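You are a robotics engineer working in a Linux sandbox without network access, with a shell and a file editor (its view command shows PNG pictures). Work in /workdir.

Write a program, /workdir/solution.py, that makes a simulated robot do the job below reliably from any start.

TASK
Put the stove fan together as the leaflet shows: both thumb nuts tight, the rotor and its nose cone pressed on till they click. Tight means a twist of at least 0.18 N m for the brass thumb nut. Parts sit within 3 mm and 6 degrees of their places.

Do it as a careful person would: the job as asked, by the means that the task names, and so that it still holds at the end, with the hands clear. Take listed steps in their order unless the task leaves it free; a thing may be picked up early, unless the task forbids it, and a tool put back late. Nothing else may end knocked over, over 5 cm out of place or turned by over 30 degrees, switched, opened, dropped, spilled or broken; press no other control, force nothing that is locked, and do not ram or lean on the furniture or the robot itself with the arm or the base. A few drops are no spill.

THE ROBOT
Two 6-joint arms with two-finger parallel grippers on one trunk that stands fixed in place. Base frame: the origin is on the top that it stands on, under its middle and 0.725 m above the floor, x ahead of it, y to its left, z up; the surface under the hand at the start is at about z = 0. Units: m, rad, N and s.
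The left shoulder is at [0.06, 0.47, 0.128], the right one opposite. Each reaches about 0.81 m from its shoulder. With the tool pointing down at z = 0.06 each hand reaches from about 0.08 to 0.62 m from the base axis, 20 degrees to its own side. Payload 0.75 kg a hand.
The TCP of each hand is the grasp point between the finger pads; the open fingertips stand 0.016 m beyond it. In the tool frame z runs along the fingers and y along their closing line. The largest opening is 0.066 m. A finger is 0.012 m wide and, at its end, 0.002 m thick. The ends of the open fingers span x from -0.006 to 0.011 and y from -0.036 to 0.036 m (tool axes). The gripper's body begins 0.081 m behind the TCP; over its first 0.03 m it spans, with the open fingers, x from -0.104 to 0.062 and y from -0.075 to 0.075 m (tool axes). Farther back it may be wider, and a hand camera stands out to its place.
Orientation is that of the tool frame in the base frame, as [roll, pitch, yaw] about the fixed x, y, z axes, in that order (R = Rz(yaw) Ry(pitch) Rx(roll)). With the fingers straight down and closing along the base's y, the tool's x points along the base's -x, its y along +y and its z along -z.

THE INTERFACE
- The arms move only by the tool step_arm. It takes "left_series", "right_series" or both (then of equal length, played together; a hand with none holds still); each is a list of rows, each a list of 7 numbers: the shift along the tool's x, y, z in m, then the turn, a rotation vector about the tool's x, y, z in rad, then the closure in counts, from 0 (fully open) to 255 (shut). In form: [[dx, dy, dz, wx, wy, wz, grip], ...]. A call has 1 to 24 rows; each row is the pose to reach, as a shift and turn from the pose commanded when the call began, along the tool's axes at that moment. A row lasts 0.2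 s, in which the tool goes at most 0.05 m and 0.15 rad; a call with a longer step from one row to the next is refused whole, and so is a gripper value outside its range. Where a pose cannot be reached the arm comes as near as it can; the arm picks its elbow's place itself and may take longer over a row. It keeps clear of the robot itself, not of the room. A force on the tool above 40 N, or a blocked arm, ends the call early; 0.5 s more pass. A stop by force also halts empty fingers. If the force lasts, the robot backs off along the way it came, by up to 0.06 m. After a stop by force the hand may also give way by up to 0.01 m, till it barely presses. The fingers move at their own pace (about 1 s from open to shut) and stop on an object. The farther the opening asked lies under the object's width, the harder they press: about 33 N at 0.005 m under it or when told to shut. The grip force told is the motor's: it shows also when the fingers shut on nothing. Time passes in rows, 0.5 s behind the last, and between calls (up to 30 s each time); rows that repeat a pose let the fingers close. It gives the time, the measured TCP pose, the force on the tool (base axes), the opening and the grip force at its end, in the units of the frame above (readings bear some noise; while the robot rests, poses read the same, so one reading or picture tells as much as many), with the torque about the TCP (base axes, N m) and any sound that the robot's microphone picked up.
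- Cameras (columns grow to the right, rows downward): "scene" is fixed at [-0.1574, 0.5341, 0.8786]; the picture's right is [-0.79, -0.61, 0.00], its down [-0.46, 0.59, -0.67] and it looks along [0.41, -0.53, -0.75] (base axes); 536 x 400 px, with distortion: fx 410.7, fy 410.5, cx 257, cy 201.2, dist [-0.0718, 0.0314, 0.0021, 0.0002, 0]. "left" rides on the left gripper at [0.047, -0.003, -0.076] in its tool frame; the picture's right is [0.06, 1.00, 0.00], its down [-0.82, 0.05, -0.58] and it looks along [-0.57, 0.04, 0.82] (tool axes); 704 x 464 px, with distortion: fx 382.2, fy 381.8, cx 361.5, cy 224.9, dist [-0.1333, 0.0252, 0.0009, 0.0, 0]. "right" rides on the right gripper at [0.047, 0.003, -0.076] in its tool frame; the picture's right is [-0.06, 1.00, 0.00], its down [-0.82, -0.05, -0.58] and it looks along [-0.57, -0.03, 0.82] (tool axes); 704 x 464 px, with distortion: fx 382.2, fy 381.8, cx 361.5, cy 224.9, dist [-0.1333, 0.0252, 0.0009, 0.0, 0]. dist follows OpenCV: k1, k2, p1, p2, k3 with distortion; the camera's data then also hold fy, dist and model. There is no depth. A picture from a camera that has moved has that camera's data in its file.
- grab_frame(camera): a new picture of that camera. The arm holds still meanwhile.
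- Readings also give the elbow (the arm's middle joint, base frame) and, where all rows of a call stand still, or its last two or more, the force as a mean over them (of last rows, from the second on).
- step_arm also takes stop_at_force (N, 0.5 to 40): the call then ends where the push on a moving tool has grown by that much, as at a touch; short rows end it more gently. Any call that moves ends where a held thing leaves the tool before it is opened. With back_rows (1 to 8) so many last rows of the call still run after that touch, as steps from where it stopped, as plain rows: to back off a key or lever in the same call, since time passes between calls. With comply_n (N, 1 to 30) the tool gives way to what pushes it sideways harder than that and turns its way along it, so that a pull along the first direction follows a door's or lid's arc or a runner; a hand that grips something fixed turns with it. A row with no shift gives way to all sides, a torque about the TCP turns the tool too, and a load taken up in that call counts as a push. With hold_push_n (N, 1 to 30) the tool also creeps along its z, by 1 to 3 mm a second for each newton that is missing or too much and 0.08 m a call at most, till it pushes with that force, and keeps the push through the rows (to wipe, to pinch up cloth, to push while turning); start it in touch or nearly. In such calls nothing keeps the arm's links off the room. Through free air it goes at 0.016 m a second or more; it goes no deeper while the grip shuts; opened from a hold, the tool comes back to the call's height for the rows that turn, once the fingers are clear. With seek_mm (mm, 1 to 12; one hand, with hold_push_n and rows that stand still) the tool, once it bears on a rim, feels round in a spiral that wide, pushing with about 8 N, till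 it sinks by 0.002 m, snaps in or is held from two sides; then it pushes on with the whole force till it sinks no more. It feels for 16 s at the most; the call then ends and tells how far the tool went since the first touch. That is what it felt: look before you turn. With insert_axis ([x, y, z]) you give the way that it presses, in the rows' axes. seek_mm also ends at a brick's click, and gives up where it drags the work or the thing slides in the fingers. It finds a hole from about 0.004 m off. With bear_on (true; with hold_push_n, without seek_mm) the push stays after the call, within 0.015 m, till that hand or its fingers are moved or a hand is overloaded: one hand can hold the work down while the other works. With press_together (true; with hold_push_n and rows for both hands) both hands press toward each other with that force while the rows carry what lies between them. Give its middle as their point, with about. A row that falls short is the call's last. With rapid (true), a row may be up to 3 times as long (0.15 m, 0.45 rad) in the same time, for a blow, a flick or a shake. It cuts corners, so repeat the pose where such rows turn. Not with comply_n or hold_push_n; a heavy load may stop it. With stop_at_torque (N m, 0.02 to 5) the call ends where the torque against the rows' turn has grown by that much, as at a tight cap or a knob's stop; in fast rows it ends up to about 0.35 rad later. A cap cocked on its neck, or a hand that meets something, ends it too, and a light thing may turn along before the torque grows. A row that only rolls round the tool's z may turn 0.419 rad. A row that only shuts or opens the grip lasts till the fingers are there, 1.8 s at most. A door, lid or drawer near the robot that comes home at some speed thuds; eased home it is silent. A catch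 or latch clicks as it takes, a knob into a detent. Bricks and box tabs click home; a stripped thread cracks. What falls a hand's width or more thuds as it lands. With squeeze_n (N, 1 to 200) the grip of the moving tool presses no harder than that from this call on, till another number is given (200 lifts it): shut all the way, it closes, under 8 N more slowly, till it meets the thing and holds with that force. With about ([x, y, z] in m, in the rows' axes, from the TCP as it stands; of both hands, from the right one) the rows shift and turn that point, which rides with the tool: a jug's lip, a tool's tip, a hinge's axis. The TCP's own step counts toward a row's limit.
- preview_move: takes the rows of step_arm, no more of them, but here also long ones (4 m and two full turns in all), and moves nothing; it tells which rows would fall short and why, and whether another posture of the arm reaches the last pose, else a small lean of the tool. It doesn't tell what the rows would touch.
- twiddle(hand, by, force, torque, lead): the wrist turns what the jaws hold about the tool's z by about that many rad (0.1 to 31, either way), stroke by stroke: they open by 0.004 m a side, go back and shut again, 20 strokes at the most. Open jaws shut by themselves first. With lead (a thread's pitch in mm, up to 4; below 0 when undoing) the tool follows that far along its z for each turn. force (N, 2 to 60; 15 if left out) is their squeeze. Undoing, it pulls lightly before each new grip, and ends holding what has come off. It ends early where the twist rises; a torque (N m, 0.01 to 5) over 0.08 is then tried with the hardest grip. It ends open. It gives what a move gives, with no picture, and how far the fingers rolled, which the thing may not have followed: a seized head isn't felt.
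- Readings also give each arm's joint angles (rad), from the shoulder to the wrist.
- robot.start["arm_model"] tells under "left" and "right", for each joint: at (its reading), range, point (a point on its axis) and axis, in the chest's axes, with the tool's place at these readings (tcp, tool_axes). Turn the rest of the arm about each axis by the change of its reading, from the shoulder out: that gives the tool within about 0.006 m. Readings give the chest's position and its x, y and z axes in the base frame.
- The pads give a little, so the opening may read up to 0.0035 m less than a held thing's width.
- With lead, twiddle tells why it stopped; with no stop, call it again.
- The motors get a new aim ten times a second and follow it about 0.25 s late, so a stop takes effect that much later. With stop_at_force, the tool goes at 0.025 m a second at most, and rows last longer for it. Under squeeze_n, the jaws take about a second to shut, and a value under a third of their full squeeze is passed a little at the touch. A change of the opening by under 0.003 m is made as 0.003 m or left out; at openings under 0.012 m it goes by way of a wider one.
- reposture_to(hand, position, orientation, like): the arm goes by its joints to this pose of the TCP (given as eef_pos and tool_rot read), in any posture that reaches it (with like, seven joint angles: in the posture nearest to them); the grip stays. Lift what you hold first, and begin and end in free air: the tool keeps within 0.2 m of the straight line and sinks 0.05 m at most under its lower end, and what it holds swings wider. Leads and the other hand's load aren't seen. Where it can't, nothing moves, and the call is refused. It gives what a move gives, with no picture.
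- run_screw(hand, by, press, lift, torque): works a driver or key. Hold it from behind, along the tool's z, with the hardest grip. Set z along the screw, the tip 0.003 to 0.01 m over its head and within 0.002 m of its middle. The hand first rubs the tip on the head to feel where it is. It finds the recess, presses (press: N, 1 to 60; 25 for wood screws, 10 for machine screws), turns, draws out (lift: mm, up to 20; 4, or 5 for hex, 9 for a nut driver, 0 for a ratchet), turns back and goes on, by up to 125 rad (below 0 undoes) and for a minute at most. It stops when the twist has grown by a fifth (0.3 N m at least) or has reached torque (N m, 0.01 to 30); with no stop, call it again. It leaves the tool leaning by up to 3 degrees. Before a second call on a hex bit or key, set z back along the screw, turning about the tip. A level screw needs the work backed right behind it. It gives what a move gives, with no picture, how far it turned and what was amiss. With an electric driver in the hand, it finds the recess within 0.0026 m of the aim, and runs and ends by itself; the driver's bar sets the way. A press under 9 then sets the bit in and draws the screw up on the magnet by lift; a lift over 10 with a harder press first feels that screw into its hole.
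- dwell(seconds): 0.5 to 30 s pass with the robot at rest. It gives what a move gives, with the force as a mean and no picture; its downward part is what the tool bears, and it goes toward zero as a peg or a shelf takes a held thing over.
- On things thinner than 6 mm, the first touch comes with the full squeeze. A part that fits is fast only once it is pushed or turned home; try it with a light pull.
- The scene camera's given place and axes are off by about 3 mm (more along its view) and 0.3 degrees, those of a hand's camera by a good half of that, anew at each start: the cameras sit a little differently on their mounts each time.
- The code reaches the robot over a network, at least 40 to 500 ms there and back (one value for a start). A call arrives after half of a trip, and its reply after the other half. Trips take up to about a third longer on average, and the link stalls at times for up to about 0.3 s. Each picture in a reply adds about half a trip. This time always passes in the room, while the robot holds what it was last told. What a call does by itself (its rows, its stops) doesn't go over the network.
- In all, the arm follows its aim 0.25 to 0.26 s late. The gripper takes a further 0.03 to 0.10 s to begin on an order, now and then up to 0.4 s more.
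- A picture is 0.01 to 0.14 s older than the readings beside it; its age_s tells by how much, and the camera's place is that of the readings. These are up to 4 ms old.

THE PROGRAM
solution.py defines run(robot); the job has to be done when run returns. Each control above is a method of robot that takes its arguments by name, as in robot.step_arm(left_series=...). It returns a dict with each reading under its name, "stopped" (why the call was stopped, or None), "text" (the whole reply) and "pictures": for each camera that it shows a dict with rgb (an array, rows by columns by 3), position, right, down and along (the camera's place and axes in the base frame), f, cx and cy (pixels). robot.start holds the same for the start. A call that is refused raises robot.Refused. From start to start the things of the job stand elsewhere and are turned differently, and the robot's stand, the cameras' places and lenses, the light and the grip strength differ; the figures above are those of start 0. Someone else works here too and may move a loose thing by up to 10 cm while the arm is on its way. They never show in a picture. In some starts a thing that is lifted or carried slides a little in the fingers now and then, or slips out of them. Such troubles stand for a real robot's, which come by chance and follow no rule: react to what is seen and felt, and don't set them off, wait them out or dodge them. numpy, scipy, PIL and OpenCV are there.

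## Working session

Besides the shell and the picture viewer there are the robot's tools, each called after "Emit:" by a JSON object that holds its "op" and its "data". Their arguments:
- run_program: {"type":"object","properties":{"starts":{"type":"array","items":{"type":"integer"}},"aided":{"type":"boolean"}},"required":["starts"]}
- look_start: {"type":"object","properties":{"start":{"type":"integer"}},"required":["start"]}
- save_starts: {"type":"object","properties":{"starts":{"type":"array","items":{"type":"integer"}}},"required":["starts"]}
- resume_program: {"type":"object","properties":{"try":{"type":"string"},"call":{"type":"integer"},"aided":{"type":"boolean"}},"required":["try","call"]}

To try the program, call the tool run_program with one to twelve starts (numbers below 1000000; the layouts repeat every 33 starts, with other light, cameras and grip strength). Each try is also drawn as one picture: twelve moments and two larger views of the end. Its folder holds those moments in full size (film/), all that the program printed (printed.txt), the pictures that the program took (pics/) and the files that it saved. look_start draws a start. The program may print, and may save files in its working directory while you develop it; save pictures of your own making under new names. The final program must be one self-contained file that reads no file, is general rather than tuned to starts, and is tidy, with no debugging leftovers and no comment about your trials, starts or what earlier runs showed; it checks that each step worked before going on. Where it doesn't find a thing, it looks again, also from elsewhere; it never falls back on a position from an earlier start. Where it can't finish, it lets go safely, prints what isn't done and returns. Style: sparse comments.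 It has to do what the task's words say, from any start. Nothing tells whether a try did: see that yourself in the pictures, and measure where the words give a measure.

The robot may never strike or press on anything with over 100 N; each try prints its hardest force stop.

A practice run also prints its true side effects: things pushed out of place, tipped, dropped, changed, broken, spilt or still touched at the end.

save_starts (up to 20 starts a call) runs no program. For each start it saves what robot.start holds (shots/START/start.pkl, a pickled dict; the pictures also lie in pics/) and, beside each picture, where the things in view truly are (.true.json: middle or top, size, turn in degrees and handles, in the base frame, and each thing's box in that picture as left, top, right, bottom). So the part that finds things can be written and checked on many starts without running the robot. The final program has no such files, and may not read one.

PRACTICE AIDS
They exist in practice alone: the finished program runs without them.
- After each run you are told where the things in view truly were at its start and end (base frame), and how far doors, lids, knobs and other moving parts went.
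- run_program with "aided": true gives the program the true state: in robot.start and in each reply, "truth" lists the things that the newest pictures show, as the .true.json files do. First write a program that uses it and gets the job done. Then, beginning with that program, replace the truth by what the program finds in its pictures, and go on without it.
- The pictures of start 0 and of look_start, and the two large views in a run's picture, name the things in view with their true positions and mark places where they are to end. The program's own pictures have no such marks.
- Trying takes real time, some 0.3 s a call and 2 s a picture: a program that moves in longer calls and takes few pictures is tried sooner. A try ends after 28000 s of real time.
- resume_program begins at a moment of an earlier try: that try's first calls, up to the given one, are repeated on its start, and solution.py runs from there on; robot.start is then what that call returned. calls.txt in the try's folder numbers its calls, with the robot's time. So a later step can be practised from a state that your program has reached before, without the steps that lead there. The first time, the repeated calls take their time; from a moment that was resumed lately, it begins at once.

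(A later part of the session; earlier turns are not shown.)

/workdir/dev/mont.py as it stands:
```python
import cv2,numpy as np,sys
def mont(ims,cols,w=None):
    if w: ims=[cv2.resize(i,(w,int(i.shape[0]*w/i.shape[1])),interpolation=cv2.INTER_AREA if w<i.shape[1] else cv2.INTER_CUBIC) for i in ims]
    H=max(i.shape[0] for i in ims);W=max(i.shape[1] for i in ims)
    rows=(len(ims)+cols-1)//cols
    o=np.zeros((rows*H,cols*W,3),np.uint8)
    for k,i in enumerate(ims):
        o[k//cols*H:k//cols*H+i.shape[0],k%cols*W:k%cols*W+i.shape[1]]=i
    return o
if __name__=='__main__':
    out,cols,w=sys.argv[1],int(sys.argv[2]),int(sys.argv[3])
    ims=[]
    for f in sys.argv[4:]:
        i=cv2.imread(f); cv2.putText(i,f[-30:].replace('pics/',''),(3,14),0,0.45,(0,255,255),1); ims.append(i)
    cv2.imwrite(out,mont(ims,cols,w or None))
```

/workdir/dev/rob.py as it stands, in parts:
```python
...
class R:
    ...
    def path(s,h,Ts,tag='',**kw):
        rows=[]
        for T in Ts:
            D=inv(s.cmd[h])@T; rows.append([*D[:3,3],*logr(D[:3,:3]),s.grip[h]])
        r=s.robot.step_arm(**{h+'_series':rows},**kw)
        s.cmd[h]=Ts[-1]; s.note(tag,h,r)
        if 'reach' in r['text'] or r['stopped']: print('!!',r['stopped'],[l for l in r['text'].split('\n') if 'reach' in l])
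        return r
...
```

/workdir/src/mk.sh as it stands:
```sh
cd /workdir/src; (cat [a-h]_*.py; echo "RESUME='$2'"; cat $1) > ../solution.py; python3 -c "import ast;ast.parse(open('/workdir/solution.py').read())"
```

Emit:
{"op": "run_program", "data": {"starts": [27], "aided": true}}

```text
start 27: the program ran to its end; ended at 176 s after 94 calls; force stops 0; side effects: sf stand is still touched; picture: runs/014_start27/film.png
truly, at the start (base frame, m): stove fan stand middle [0.25, -0.065, 0.087], turned -123.0 degrees; thermoelectric tile middle [0.308, 0.344, 0.016], turned -122.0 degrees; finned heat sink middle [0.272, 0.176, 0.028], turned 84.0 degrees; fan motor middle [0.389, 0.221, 0.014], turned -66.0 degrees; motor strap middle [0.398, 0.349, 0.009], turned -87.0 degrees; steel spacer middle [0.371, -0.009, 0.007], turned 0.0 degrees; steel spacer middle [0.103, -0.065, 0.007], turned 40.0 degrees; brass thumb nut middle [0.206, -0.228, 0.008], turned 179.0 degrees; brass thumb nut middle [0.054, -0.285, 0.008], turned 140.0 degrees; three-vaned rotor middle [0.357, -0.376, 0.016], turned -81.0 degrees; nose cone middle [0.426, -0.204, 0.01], turned -37.0 degrees; tile rest middle [0.308, 0.344, 0.007], turned -122.0 degrees; leaflet middle [0.571, 0.227, 0.118], turned -89.0 degrees
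truly, at the end (base frame, m): stove fan stand middle [0.206, 0.011, 0.087], turned 1.0 degrees; thermoelectric tile middle [0.308, 0.344, 0.016], turned -122.0 degrees; finned heat sink middle [0.272, 0.176, 0.028], turned 84.0 degrees; fan motor middle [0.389, 0.221, 0.014], turned -66.0 degrees; motor strap middle [0.398, 0.349, 0.009], turned -87.0 degrees; steel spacer middle [0.102, -0.123, 0.007], turned 39.0 degrees; brass thumb nut middle [0.206, -0.228, 0.008], turned 179.0 degrees; brass thumb nut middle [0.054, -0.285, 0.008], turned 140.0 degrees; three-vaned rotor middle [0.357, -0.376, 0.016], turned -81.0 degrees; nose cone middle [0.426, -0.204, 0.01], turned -37.0 degrees; tile rest middle [0.308, 0.344, 0.007], turned -122.0 degrees; leaflet middle [0.571, 0.227, 0.118], turned -89.0 degrees
2.05651534364798
   55 lower 1.7453692056693533 1.3938545447226836
   56 lower -1.0206245913185024 -2.016608320921015
 57 grip spacer 13.6 [  0.1   0.6   1.    9.1   3.3 -15.3]
58 hold spacer 0.86 [-0.9 -0.  -1.2 -0.3  7.3 -0.1] w 13.6
62 hold spacer 0.82 [ 0.3 -0.  -0.6  1.   1.7  0.2] w 13.6
   63 lower 16.22201031513085 -2.9508119380965425
   64 lower 13.458125854925614 0.08549095385936012
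   65 lower 10.4562200988551 -0.0725712776073334
   66 lower 8.711345517945844 3.0875166610523226
   67 lower 5.673687484112136 -0.3764955999498304
   68 lower 5.623688492767114 7.993770039806406
74 look right spacer 0.65/1.0
80 look right stand 0.73/0.8
82 look right stand 0.74/0.8
   84 settle [ -0.    0.1   0.  -15.6   6.    3.5] [  0.6  -3.4 -18.   -1.   23.   -2.7]
   84 lower 6.7263504087583526 -3.6761673814253437
   85 lower 3.522107490345677 1.9649160470522897
   86 lower -1.6087240745438907 -3.2906858072235257
 87 grip stand 35.9 [-3.7 -0.4  1.6 -2.9 25.  -4.3]
88 hold stand 0.60 [ 1.4 -0.2  0.2 -3.8 -3.3  5.6] w 35.9
93 hold stand 0.84 [  1.4   0.   -0.4  -0.8 -18.4  -1.5] w 35.9
   [94] stopped in row 11 (right hand): the held thing left the tool; the commanded pose is now the measured one
Traceback (most recent call last):
  File "solution.py", line 1359, in run
    try: step()
         ~~~~^^
  File "solution.py", line 1220, in place_stand
    self.set_down(arm, site)
    ~~~~~~~~~~~~~^^^^^^^^^^^
  File "solution.py", line 1101, in set_down
    arm.line(shift(z=0.012) @ goal)
    ~~~~~~~~^^^^^^^^^^^^^^^^^^^^^^^
  File "solution.py", line 596, in line
    return self.follow([self.joints(between(start, goal, (k + 1) / n)) for k in range(n)])
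           ~~~~~~~~~~~^^^^^^^^^^^^^^^^^^^^^^^^^^^^^^^^^^^^^^^^^^^^^^^^^^^^^^^^^^^^^^^^^^^^
  File "solution.py", line 589, in follow
    return self.send(commands + [commands[-1]] + [self.aim(path[-1], 0.5 * ways[-1])] * relax)
           ~~~~~~~~~^^^^^^^^^^^^^^^^^^^^^^^^^^^^^^^^^^^^^^^^^^^^^^^^^^^^^^^^^^^^^^^^^^^^^^^^^^
  File "solution.py", line 579, in send
    self.finish(self.robot.step_arm(**{self.name + '_series': rows}, **options), path[k:k + 24][-1])
    ~~~~~~~~~~~^^^^^^^^^^^^^^^^^^^^^^^^^^^^^^^^^^^^^^^^^^^^^^^^^^^^^^^^^^^^^^^^^^^^^^^^^^^^^^^^^^^^^
  File "solution.py", line 564, in finish
    raise Failed(f"the {self.name} arm was stopped: {reply['stopped']}")
<run_path>.Failed: the right arm was stopped: stopped in row 11 (right hand): the held thing left the tool; the commanded pose is now the measured one
```

```bash
cd /workdir/runs/014_start27; grep -v cand printed.txt | head -30; tail -12 calls.txt | cut -c1-200; cat > /workdir/dev/dbg.py <<'E'
import sys,cv2,glob
sys.path.insert(0,'/workdir/dev')
from mont import mont
run=sorted(glob.glob('/workdir/runs/'+sys.argv[1]+'*'))[-1]; ims=[]
for a in sys.argv[2].split(','):
    crop=a.endswith('c'); n=int(a.rstrip('c')); im=cv2.imread(run+'/dbg/%04d.jpg'%n)
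    if crop: im=im[400:928,284:1084].copy()
    cv2.putText(im,a,(5,30),0,1,(0,255,255),2); ims.append(im)
cols=int(sys.argv[3]) if len(sys.argv)>3 else min(len(ims),2)
cv2.imwrite('/workdir/view/m1.png',mont(ims,cols,min(1500//cols,800)))
E
python3 /workdir/dev/dbg.py 014 58c,82,88,93
```

```text
===== 0 survey call 0
 42 dial [np.float32(-0.7705053), np.float32(1.2)]
===== 1 stand call 42
 42 site [200.   0.] ['spacer']
47 look right spacer 0.67/1.0
49 look right spacer 0.78/1.0
   51 settle [ -0.7  -2.3   0.  -18.4   3.3   0.6] [  0.7 -15.4  -6.6  -6.5  22.4   8.7]
   52 settle [ 0.3  2.5  0.   4.2 -1.6 -2.2] [  1.1 -15.8  -6.3  -1.4  -3.2   3.7]
   53 settle [ 0.2 -0.   0.  -6.6 -2.9 10. ] [  0.7 -15.5  -6.8  -6.5  10.4  -3.3]
   53 lower 7.614426029234017 -3.277091447096536
   54 lower 1.9819225722022202 -2.05651534364798
   55 lower 1.7453692056693533 1.3938545447226836
   56 lower -1.0206245913185024 -2.016608320921015
 57 grip spacer 13.6 [  0.1   0.6   1.    9.1   3.3 -15.3]
58 hold spacer 0.86 [-0.9 -0.  -1.2 -0.3  7.3 -0.1] w 13.6
62 hold spacer 0.82 [ 0.3 -0.  -0.6  1.   1.7  0.2] w 13.6
   63 lower 16.22201031513085 -2.9508119380965425
   64 lower 13.458125854925614 0.08549095385936012
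   65 lower 10.4562200988551 -0.0725712776073334
   66 lower 8.711345517945844 3.0875166610523226
   67 lower 5.673687484112136 -0.3764955999498304
   68 lower 5.623688492767114 7.993770039806406
74 look right spacer 0.65/1.0
80 look right stand 0.73/0.8
82 look right stand 0.74/0.8
   84 settle [ -0.    0.1   0.  -15.6   6.    3.5] [  0.6  -3.4 -18.   -1.   23.   -2.7]
   84 lower 6.7263504087583526 -3.6761673814253437
   85 lower 3.522107490345677 1.9649160470522897
   86 lower -1.6087240745438907 -3.2906858072235257
 87 grip stand 35.9 [-3.7 -0.4  1.6 -2.9 25.  -4.3]
83 147.7 s step_arm
84 150.1 s step_arm
85 151.9 s step_arm
86 153.4 s step_arm
87 155.6 s step_arm
88 156.1 s grab_frame
89 158.9 s step_arm
90 162.2 s step_arm
91 167.9 s step_arm
92 171.4 s step_arm
93 171.8 s grab_frame
94 176.0 s step_arm
```

View /workdir/view/m1.png

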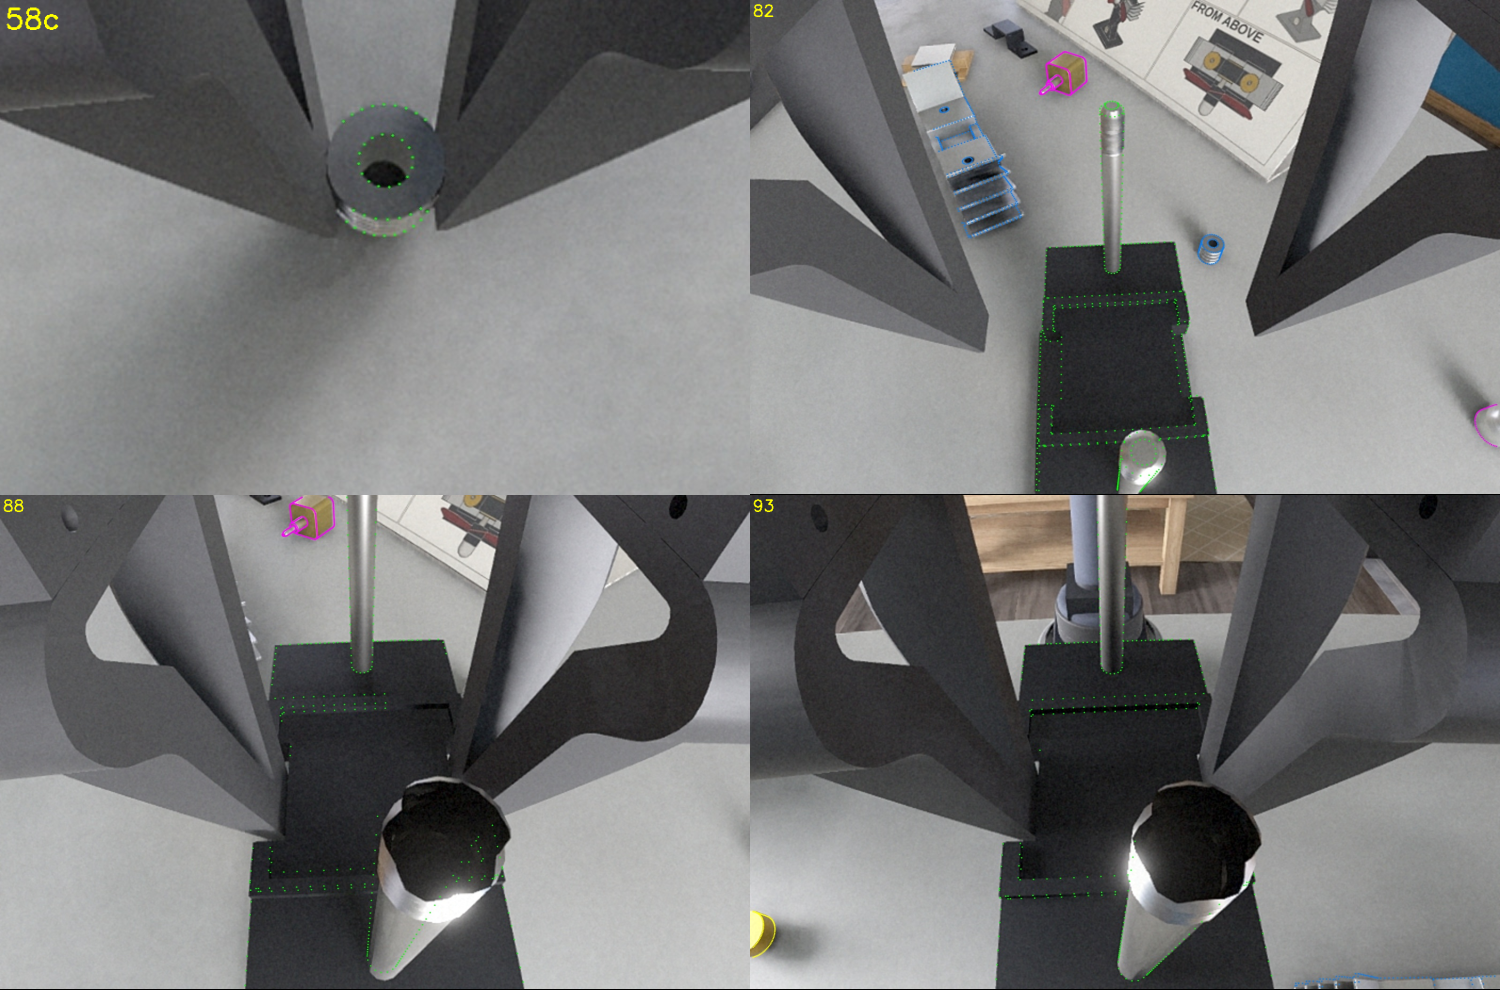

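```bash
cd /workdir/src; wc -l *.py mk.sh; cat a_geom.py b_shapes.py
```

```text
  105 a_geom.py
  142 b_shapes.py
  151 c_view.py
  350 d_arm.py
  139 e_scene.py
  222 f_hands.py
  191 g_fan.py
   59 tail_dev.py
    6 tail_survey.py
    1 mk.sh
 1366 total
"""Puts the stove fan together with two arms, guided by the hand cameras.

Solid models of the parts are fitted to the edges in the pictures. One Kalman filter
takes these fits and learns both where the parts are and how far each arm's readings are off.
"""
import cv2
import numpy as np
from scipy.spatial import ConvexHull
from scipy.spatial.distance import cdist
from scipy.spatial.transform import Rotation

MM = 0.001
PI = np.pi
UP = np.array([0.0, 0.0, 1.0])
DOWN = np.diag([-1.0, 1.0, -1.0])
FAR = 90  # widest search for an outline, in pixels


class Failed(Exception):
    """A step that did not work out."""


# ---------------------------------------------------------------- geometry

def rot(w):
    return Rotation.from_rotvec(w).as_matrix()


def rotvec(R):
    return Rotation.from_matrix(R).as_rotvec()


def about(axis, angle):
    """Rotation matrices about the x, y or z axis (0, 1, 2), for one angle or many."""
    i, j = (axis + 1) % 3, (axis + 2) % 3
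    R = np.zeros(np.shape(angle) + (3, 3))
    R[..., axis, axis] = 1
    R[..., i, i] = R[..., j, j] = np.cos(angle)
    R[..., j, i] = np.sin(angle)
    R[..., i, j] = -R[..., j, i]
    return R


def pose(R=np.eye(3), p=(0, 0, 0)):
    T = np.zeros(np.shape(R)[:-2] + (4, 4))
    T[..., :3, :3], T[..., :3, 3], T[..., 3, 3] = R, p, 1
    return T


def shift(x=0.0, y=0.0, z=0.0):
    return pose(p=(x, y, z))


def turn(axis, angle):
    return pose(about(axis, angle))


def inv(T):
    return pose(T[:3, :3].T, -T[:3, :3].T @ T[:3, 3])


def twist(x):
    return pose(rot(x[3:]), x[:3])


def untwist(T):
    return np.r_[T[:3, 3], rotvec(T[:3, :3])]


def adjoint(T):
    R = T[:3, :3]
    return np.block([[R, np.cross(T[:3, 3], R.T).T], [np.zeros((3, 3)), R]])


def apply(T, P):
    return P @ np.swapaxes(T[..., :3, :3], -1, -2) + (T[..., None, :3, 3] if T.ndim > 2 else T[:3, 3])


def norm(v):
    return np.linalg.norm(v, axis=-1)


def unit(v):
    return v / (norm(v)[..., None] + 1e-12)


def wrap(a):
    return (a + PI) % (2 * PI) - PI


def yaw(T):
    return np.arctan2(T[1, 0] - T[0, 1], T[0, 0] + T[1, 1])


def tilt(T):
    return np.arccos(np.clip(T[2, 2], -1, 1))


def upright(T):
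    return pose(about(2, yaw(T)), T[:3, 3])


def between(A, B, s):
    return A @ twist(untwist(inv(A) @ B) * s)


# ---------------------------------------------------------------- models (mm, origin at the bottom centre)

def box(x0, x1, y0, y1, z0, z1):
    return np.array([[x, y, z] for x in (x0, x1) for y in (y0, y1) for z in (z0, z1)], float)


def ring(r, z, x=0.0, n=32):
    a = np.arange(n) * 2 * PI / n
    return np.c_[x + r * np.cos(a), r * np.sin(a), np.full(n, float(z))]


def lathe(profile, x=0.0, n=32):
    return np.vstack([ring(r, z, x, n) for r, z in profile])


def forward(solid, z):
    """Lays a solid of revolution along -y at height z."""
    return solid @ about(0, PI / 2).T + [0, 0, z]


def prism(xz, half):
    return np.array([[x, y, z] for x, z in xz for y in (-half, half)], float)


class Shape:
    """A union of convex solids with the rims of its holes, sampled along every edge that may show."""

    def __init__(self, solids, rims=(), step=1.5):
        solids = [s * MM for s in solids]
        corners = np.vstack(solids)
        self.middle = (corners.min(0) + corners.max(0)) / 2
        self.radius, self.size = norm(corners[:, :2]).max(), norm(corners - self.middle).max()
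        planes, edges, self.skins = [], [], []
        for v in solids:
            hull = ConvexHull(v)
            self.skins.append(v if len(v) > 24 else np.unique(np.linspace(v[:, None], v[None], 7).reshape(-1, 3), axis=0))
            eq = hull.equations
            planes.append(eq[np.unique(np.round(eq * [1e4, 1e4, 1e4, 1e6]), axis=0, return_index=True)[1]])
            for f, (tri, others) in enumerate(zip(hull.simplices, hull.neighbors)):
                for k, g in enumerate(others):
                    bend = eq[f, :3] @ eq[g, :3]
                    if g > f and bend < 0.99999:
                        edges.append((v[tri[k - 1]], v[tri[k - 2]], eq[f, :3], eq[g, :3], bend > 0.8, False))
        for v in rims:
            edges += [(v[k - 1] * MM, v[k] * MM, UP, UP, False, True) for k in range(len(v))]
        self.planes = np.vstack(planes)
        self.first = np.cumsum([0] + [len(p) for p in planes[:-1]])
        rows = []
        for a, b, n1, n2, smooth, rim in edges:
            steps = norm(b - a) / MM / step
            n = max(1, round(steps))
            rows += [np.r_[a + (k + 0.5) / n * (b - a), unit(b - a), n1, n2, smooth, rim, min(1, steps / n)]
                     for k in range(n)]
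        P, D, n1, n2, (smooth, rim, weight) = *np.split(np.array(rows)[:, :12], 4, axis=1), np.array(rows)[:, 12:].T
        buried = sum(self.distance(P + 1e-4 * (np.cos(a) * n1 + np.sin(a) * np.cross(D, n1))) < 0
                     for a in (np.arange(12) + 0.5) * PI / 6)
        keep = (rim > 0) | ((buried < 12) & ((buried != 6) | (smooth > 0)))
        self.P, self.D, self.n1, self.n2 = P[keep], D[keep], n1[keep], n2[keep]
        self.smooth, self.weight = smooth[keep] > 0, weight[keep]

    def distance(self, P):
        """A lower bound of each point's distance, negative inside."""
        return np.maximum.reduceat(P @ self.planes[:, :3].T + self.planes[:, 3], self.first, axis=1).min(1)

    def hides(self, P, eye):
        a = P @ self.planes[:, :3].T + self.planes[:, 3] + 5e-5
        b = self.planes[:, :3] @ eye + self.planes[:, 3] + 5e-5
        t = a / (a - b + 1e-15)
        enter = np.maximum.reduceat(np.where(a > 0, np.where(b > 0, 2, t), 0), self.first, axis=1)
        leave = np.minimum.reduceat(np.where(b > 0, t, 1), self.first, axis=1)
        return (enter < leave).any(1)

    def visible(self, eye):
        sight = eye - self.P
        front1, front2 = (self.n1 * sight).sum(1) > 0, (self.n2 * sight).sum(1) > 0
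        k = np.flatnonzero(np.where(self.smooth, front1 ^ front2, front1 | front2))
        return k[~self.hides(self.P[k], eye)] if len(k) else k


def stand_shape():
    solids = [box(-59.3, 59.3, -41.4, 41.4, 0, 7.5), box(-46, 46, -17.9, 17.9, 100, 108),
              prism([(-33.6, 7.5), (33.6, 7.5), (-10.9, 45), (10.9, 45)], 17.4),
              prism([(-29.8, 100), (29.8, 100), (-10.9, 45), (10.9, 45)], 17.4),
              forward(lathe([(11.5, 17.4), (11.5, 21.7)]), 26.1)]
    for s in (-1, 1):
        solids += [lathe([(2.8, 108), (2.8, 173.8), (1.6, 175)], s * 36, 16),
                   box(s * 12.1, s * 46, -23.9, 23.9, 100, 108), box(s * 20.5, s * 23.5, -23.9, 23.9, 108, 110)]
        solids += [box(s * 12.1, s * 23.5, t * 20.5, t * 23.9, 108, 110) for t in (-1, 1)]
    return Shape(solids, step=2.5)


def rest_solids():
    return [box(-9.85, 9.85, -34.7, 34.7, 0, 14)] + [box(-29.9, 29.9, s * 26.2, s * 34.8, 0, 3.6) for s in (-1, 1)]


def sink_shape():
    solids = [box(-14.5, 14.5, -20, 20, 0, 20.2)]
    for s in (-1, 1):
        solids += [box(s * 14.5, s * 46, -20, 20, 0, 33), box(-14.5, 14.5, s * 13.45, s * 20, 20.2, 25.2)]
        for root, x, z in ((2.25, 80, 4.8), (9.4, 79.1, 17.75), (17.7, 77.1, 30.6), (24.3, 74.2, 42.9), (31, 70.5, 55)):
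            n = 0.9 * unit(np.array([root - z, x - 46]))
            solids.append(prism([(p + a * n) * [s, 1] for p in ((45, root), (x, z)) for a in (-1, 1)], 20))
    return Shape(solids, [ring(3.65, 33, s * 36, 16) for s in (-1, 1)], 2.5)


def motor_shape():
    body = [(sx * (9.7 + 4.3 * np.cos(a)), 14 + sz * (9.7 + 4.3 * np.sin(a)))
            for a in np.arange(5) * PI / 8 for sx in (-1, 1) for sz in (-1, 1)]
    return Shape([prism(body, 13), forward(lathe([(4.35, 13), (4.35, 26.6)], n=24), 14),
                  forward(lathe([(2.1, 26.6), (2.1, 38.2), (0.8, 41)], n=16), 14)], step=1.0)


def strap_shape():
    solids = [box(-17.85, 17.85, -10.85, 10.85, 15, 18.2)]
    for s in (-1, 1):
        solids += [box(s * 15, s * 17.85, -10.85, 10.85, 0, 15), box(s * 17.85, s * 46, -10.85, 10.85, 0, 4.2)]
    return Shape(solids, [ring(4, 4.2, s * 36.1, 16) for s in (-1, 1)])


def rotor_shape():
    outline = ((8, 5.5), (41, 18.3), (63.5, 19.2), (71, 17.7), (76, 11.6), (77, 7))
    blade = np.array([(x, s * y, z) for x, y in outline for s in (-1, 1) for z in (-0.5, 0.5)])
    blade = blade @ about(0, 0.28).T + [0, 0, 7]
    return Shape([lathe([(12.1, 0), (12.1, 24.6)]), lathe([(3, 24.6), (3, 32)], n=16)]
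                 + [blade @ about(2, k * 2 * PI / 3).T for k in range(3)])


SHAPES = {
    'stand': stand_shape(), 'sink': sink_shape(), 'motor': motor_shape(), 'strap': strap_shape(),
    'rotor': rotor_shape(), 'tile': Shape([box(-20, 20, -20, 20, 0, 4)]), 'rest': Shape(rest_solids()),
    'tile on rest': Shape(rest_solids() + [box(-20, 20, -20, 20, 14, 18)]),
    'spacer': Shape([lathe([(7.5, 0), (7.5, 13.7)])], [ring(3.5, 13.7, n=16)], 1.0),
    'nut': Shape([lathe([(13, 5.5), (13, 16)]), lathe([(7, 0), (7, 5.5)])], [ring(3.25, 16, n=16)], 1.0),
    'cone': Shape([lathe([(11, 0), (11, 9.7), (9.1, 13), (6.1, 17), (2, 19)])], step=1.0),
    'leaflet': Shape([prism([(-117, 0), (118, 236), (118, 0)], 210) @ about(2, PI / 2).T], step=8),
}
FIXTURES = Shape([lathe([(55, 0), (55, 130)], n=12), prism([(-30, 130), (30, 130), (-170, 600), (-100, 600)], 28)]
                 + [lathe([(110, 0), (110, 20)], 60, 12) + [0, s * 470, 0] for s in (-1, 1)]
                 + [lathe([(70, 0), (70, 150)], 60, 12) + [0, s * 470, 0] for s in (-1, 1)], step=500)
FINGER = np.array([(-32, 6.8, -50), (-3, 0.5, 14), (7, 0.5, 14), (7, 2, 14), (20.5, 22, -41), (30, 22, -53)]) * MM
```

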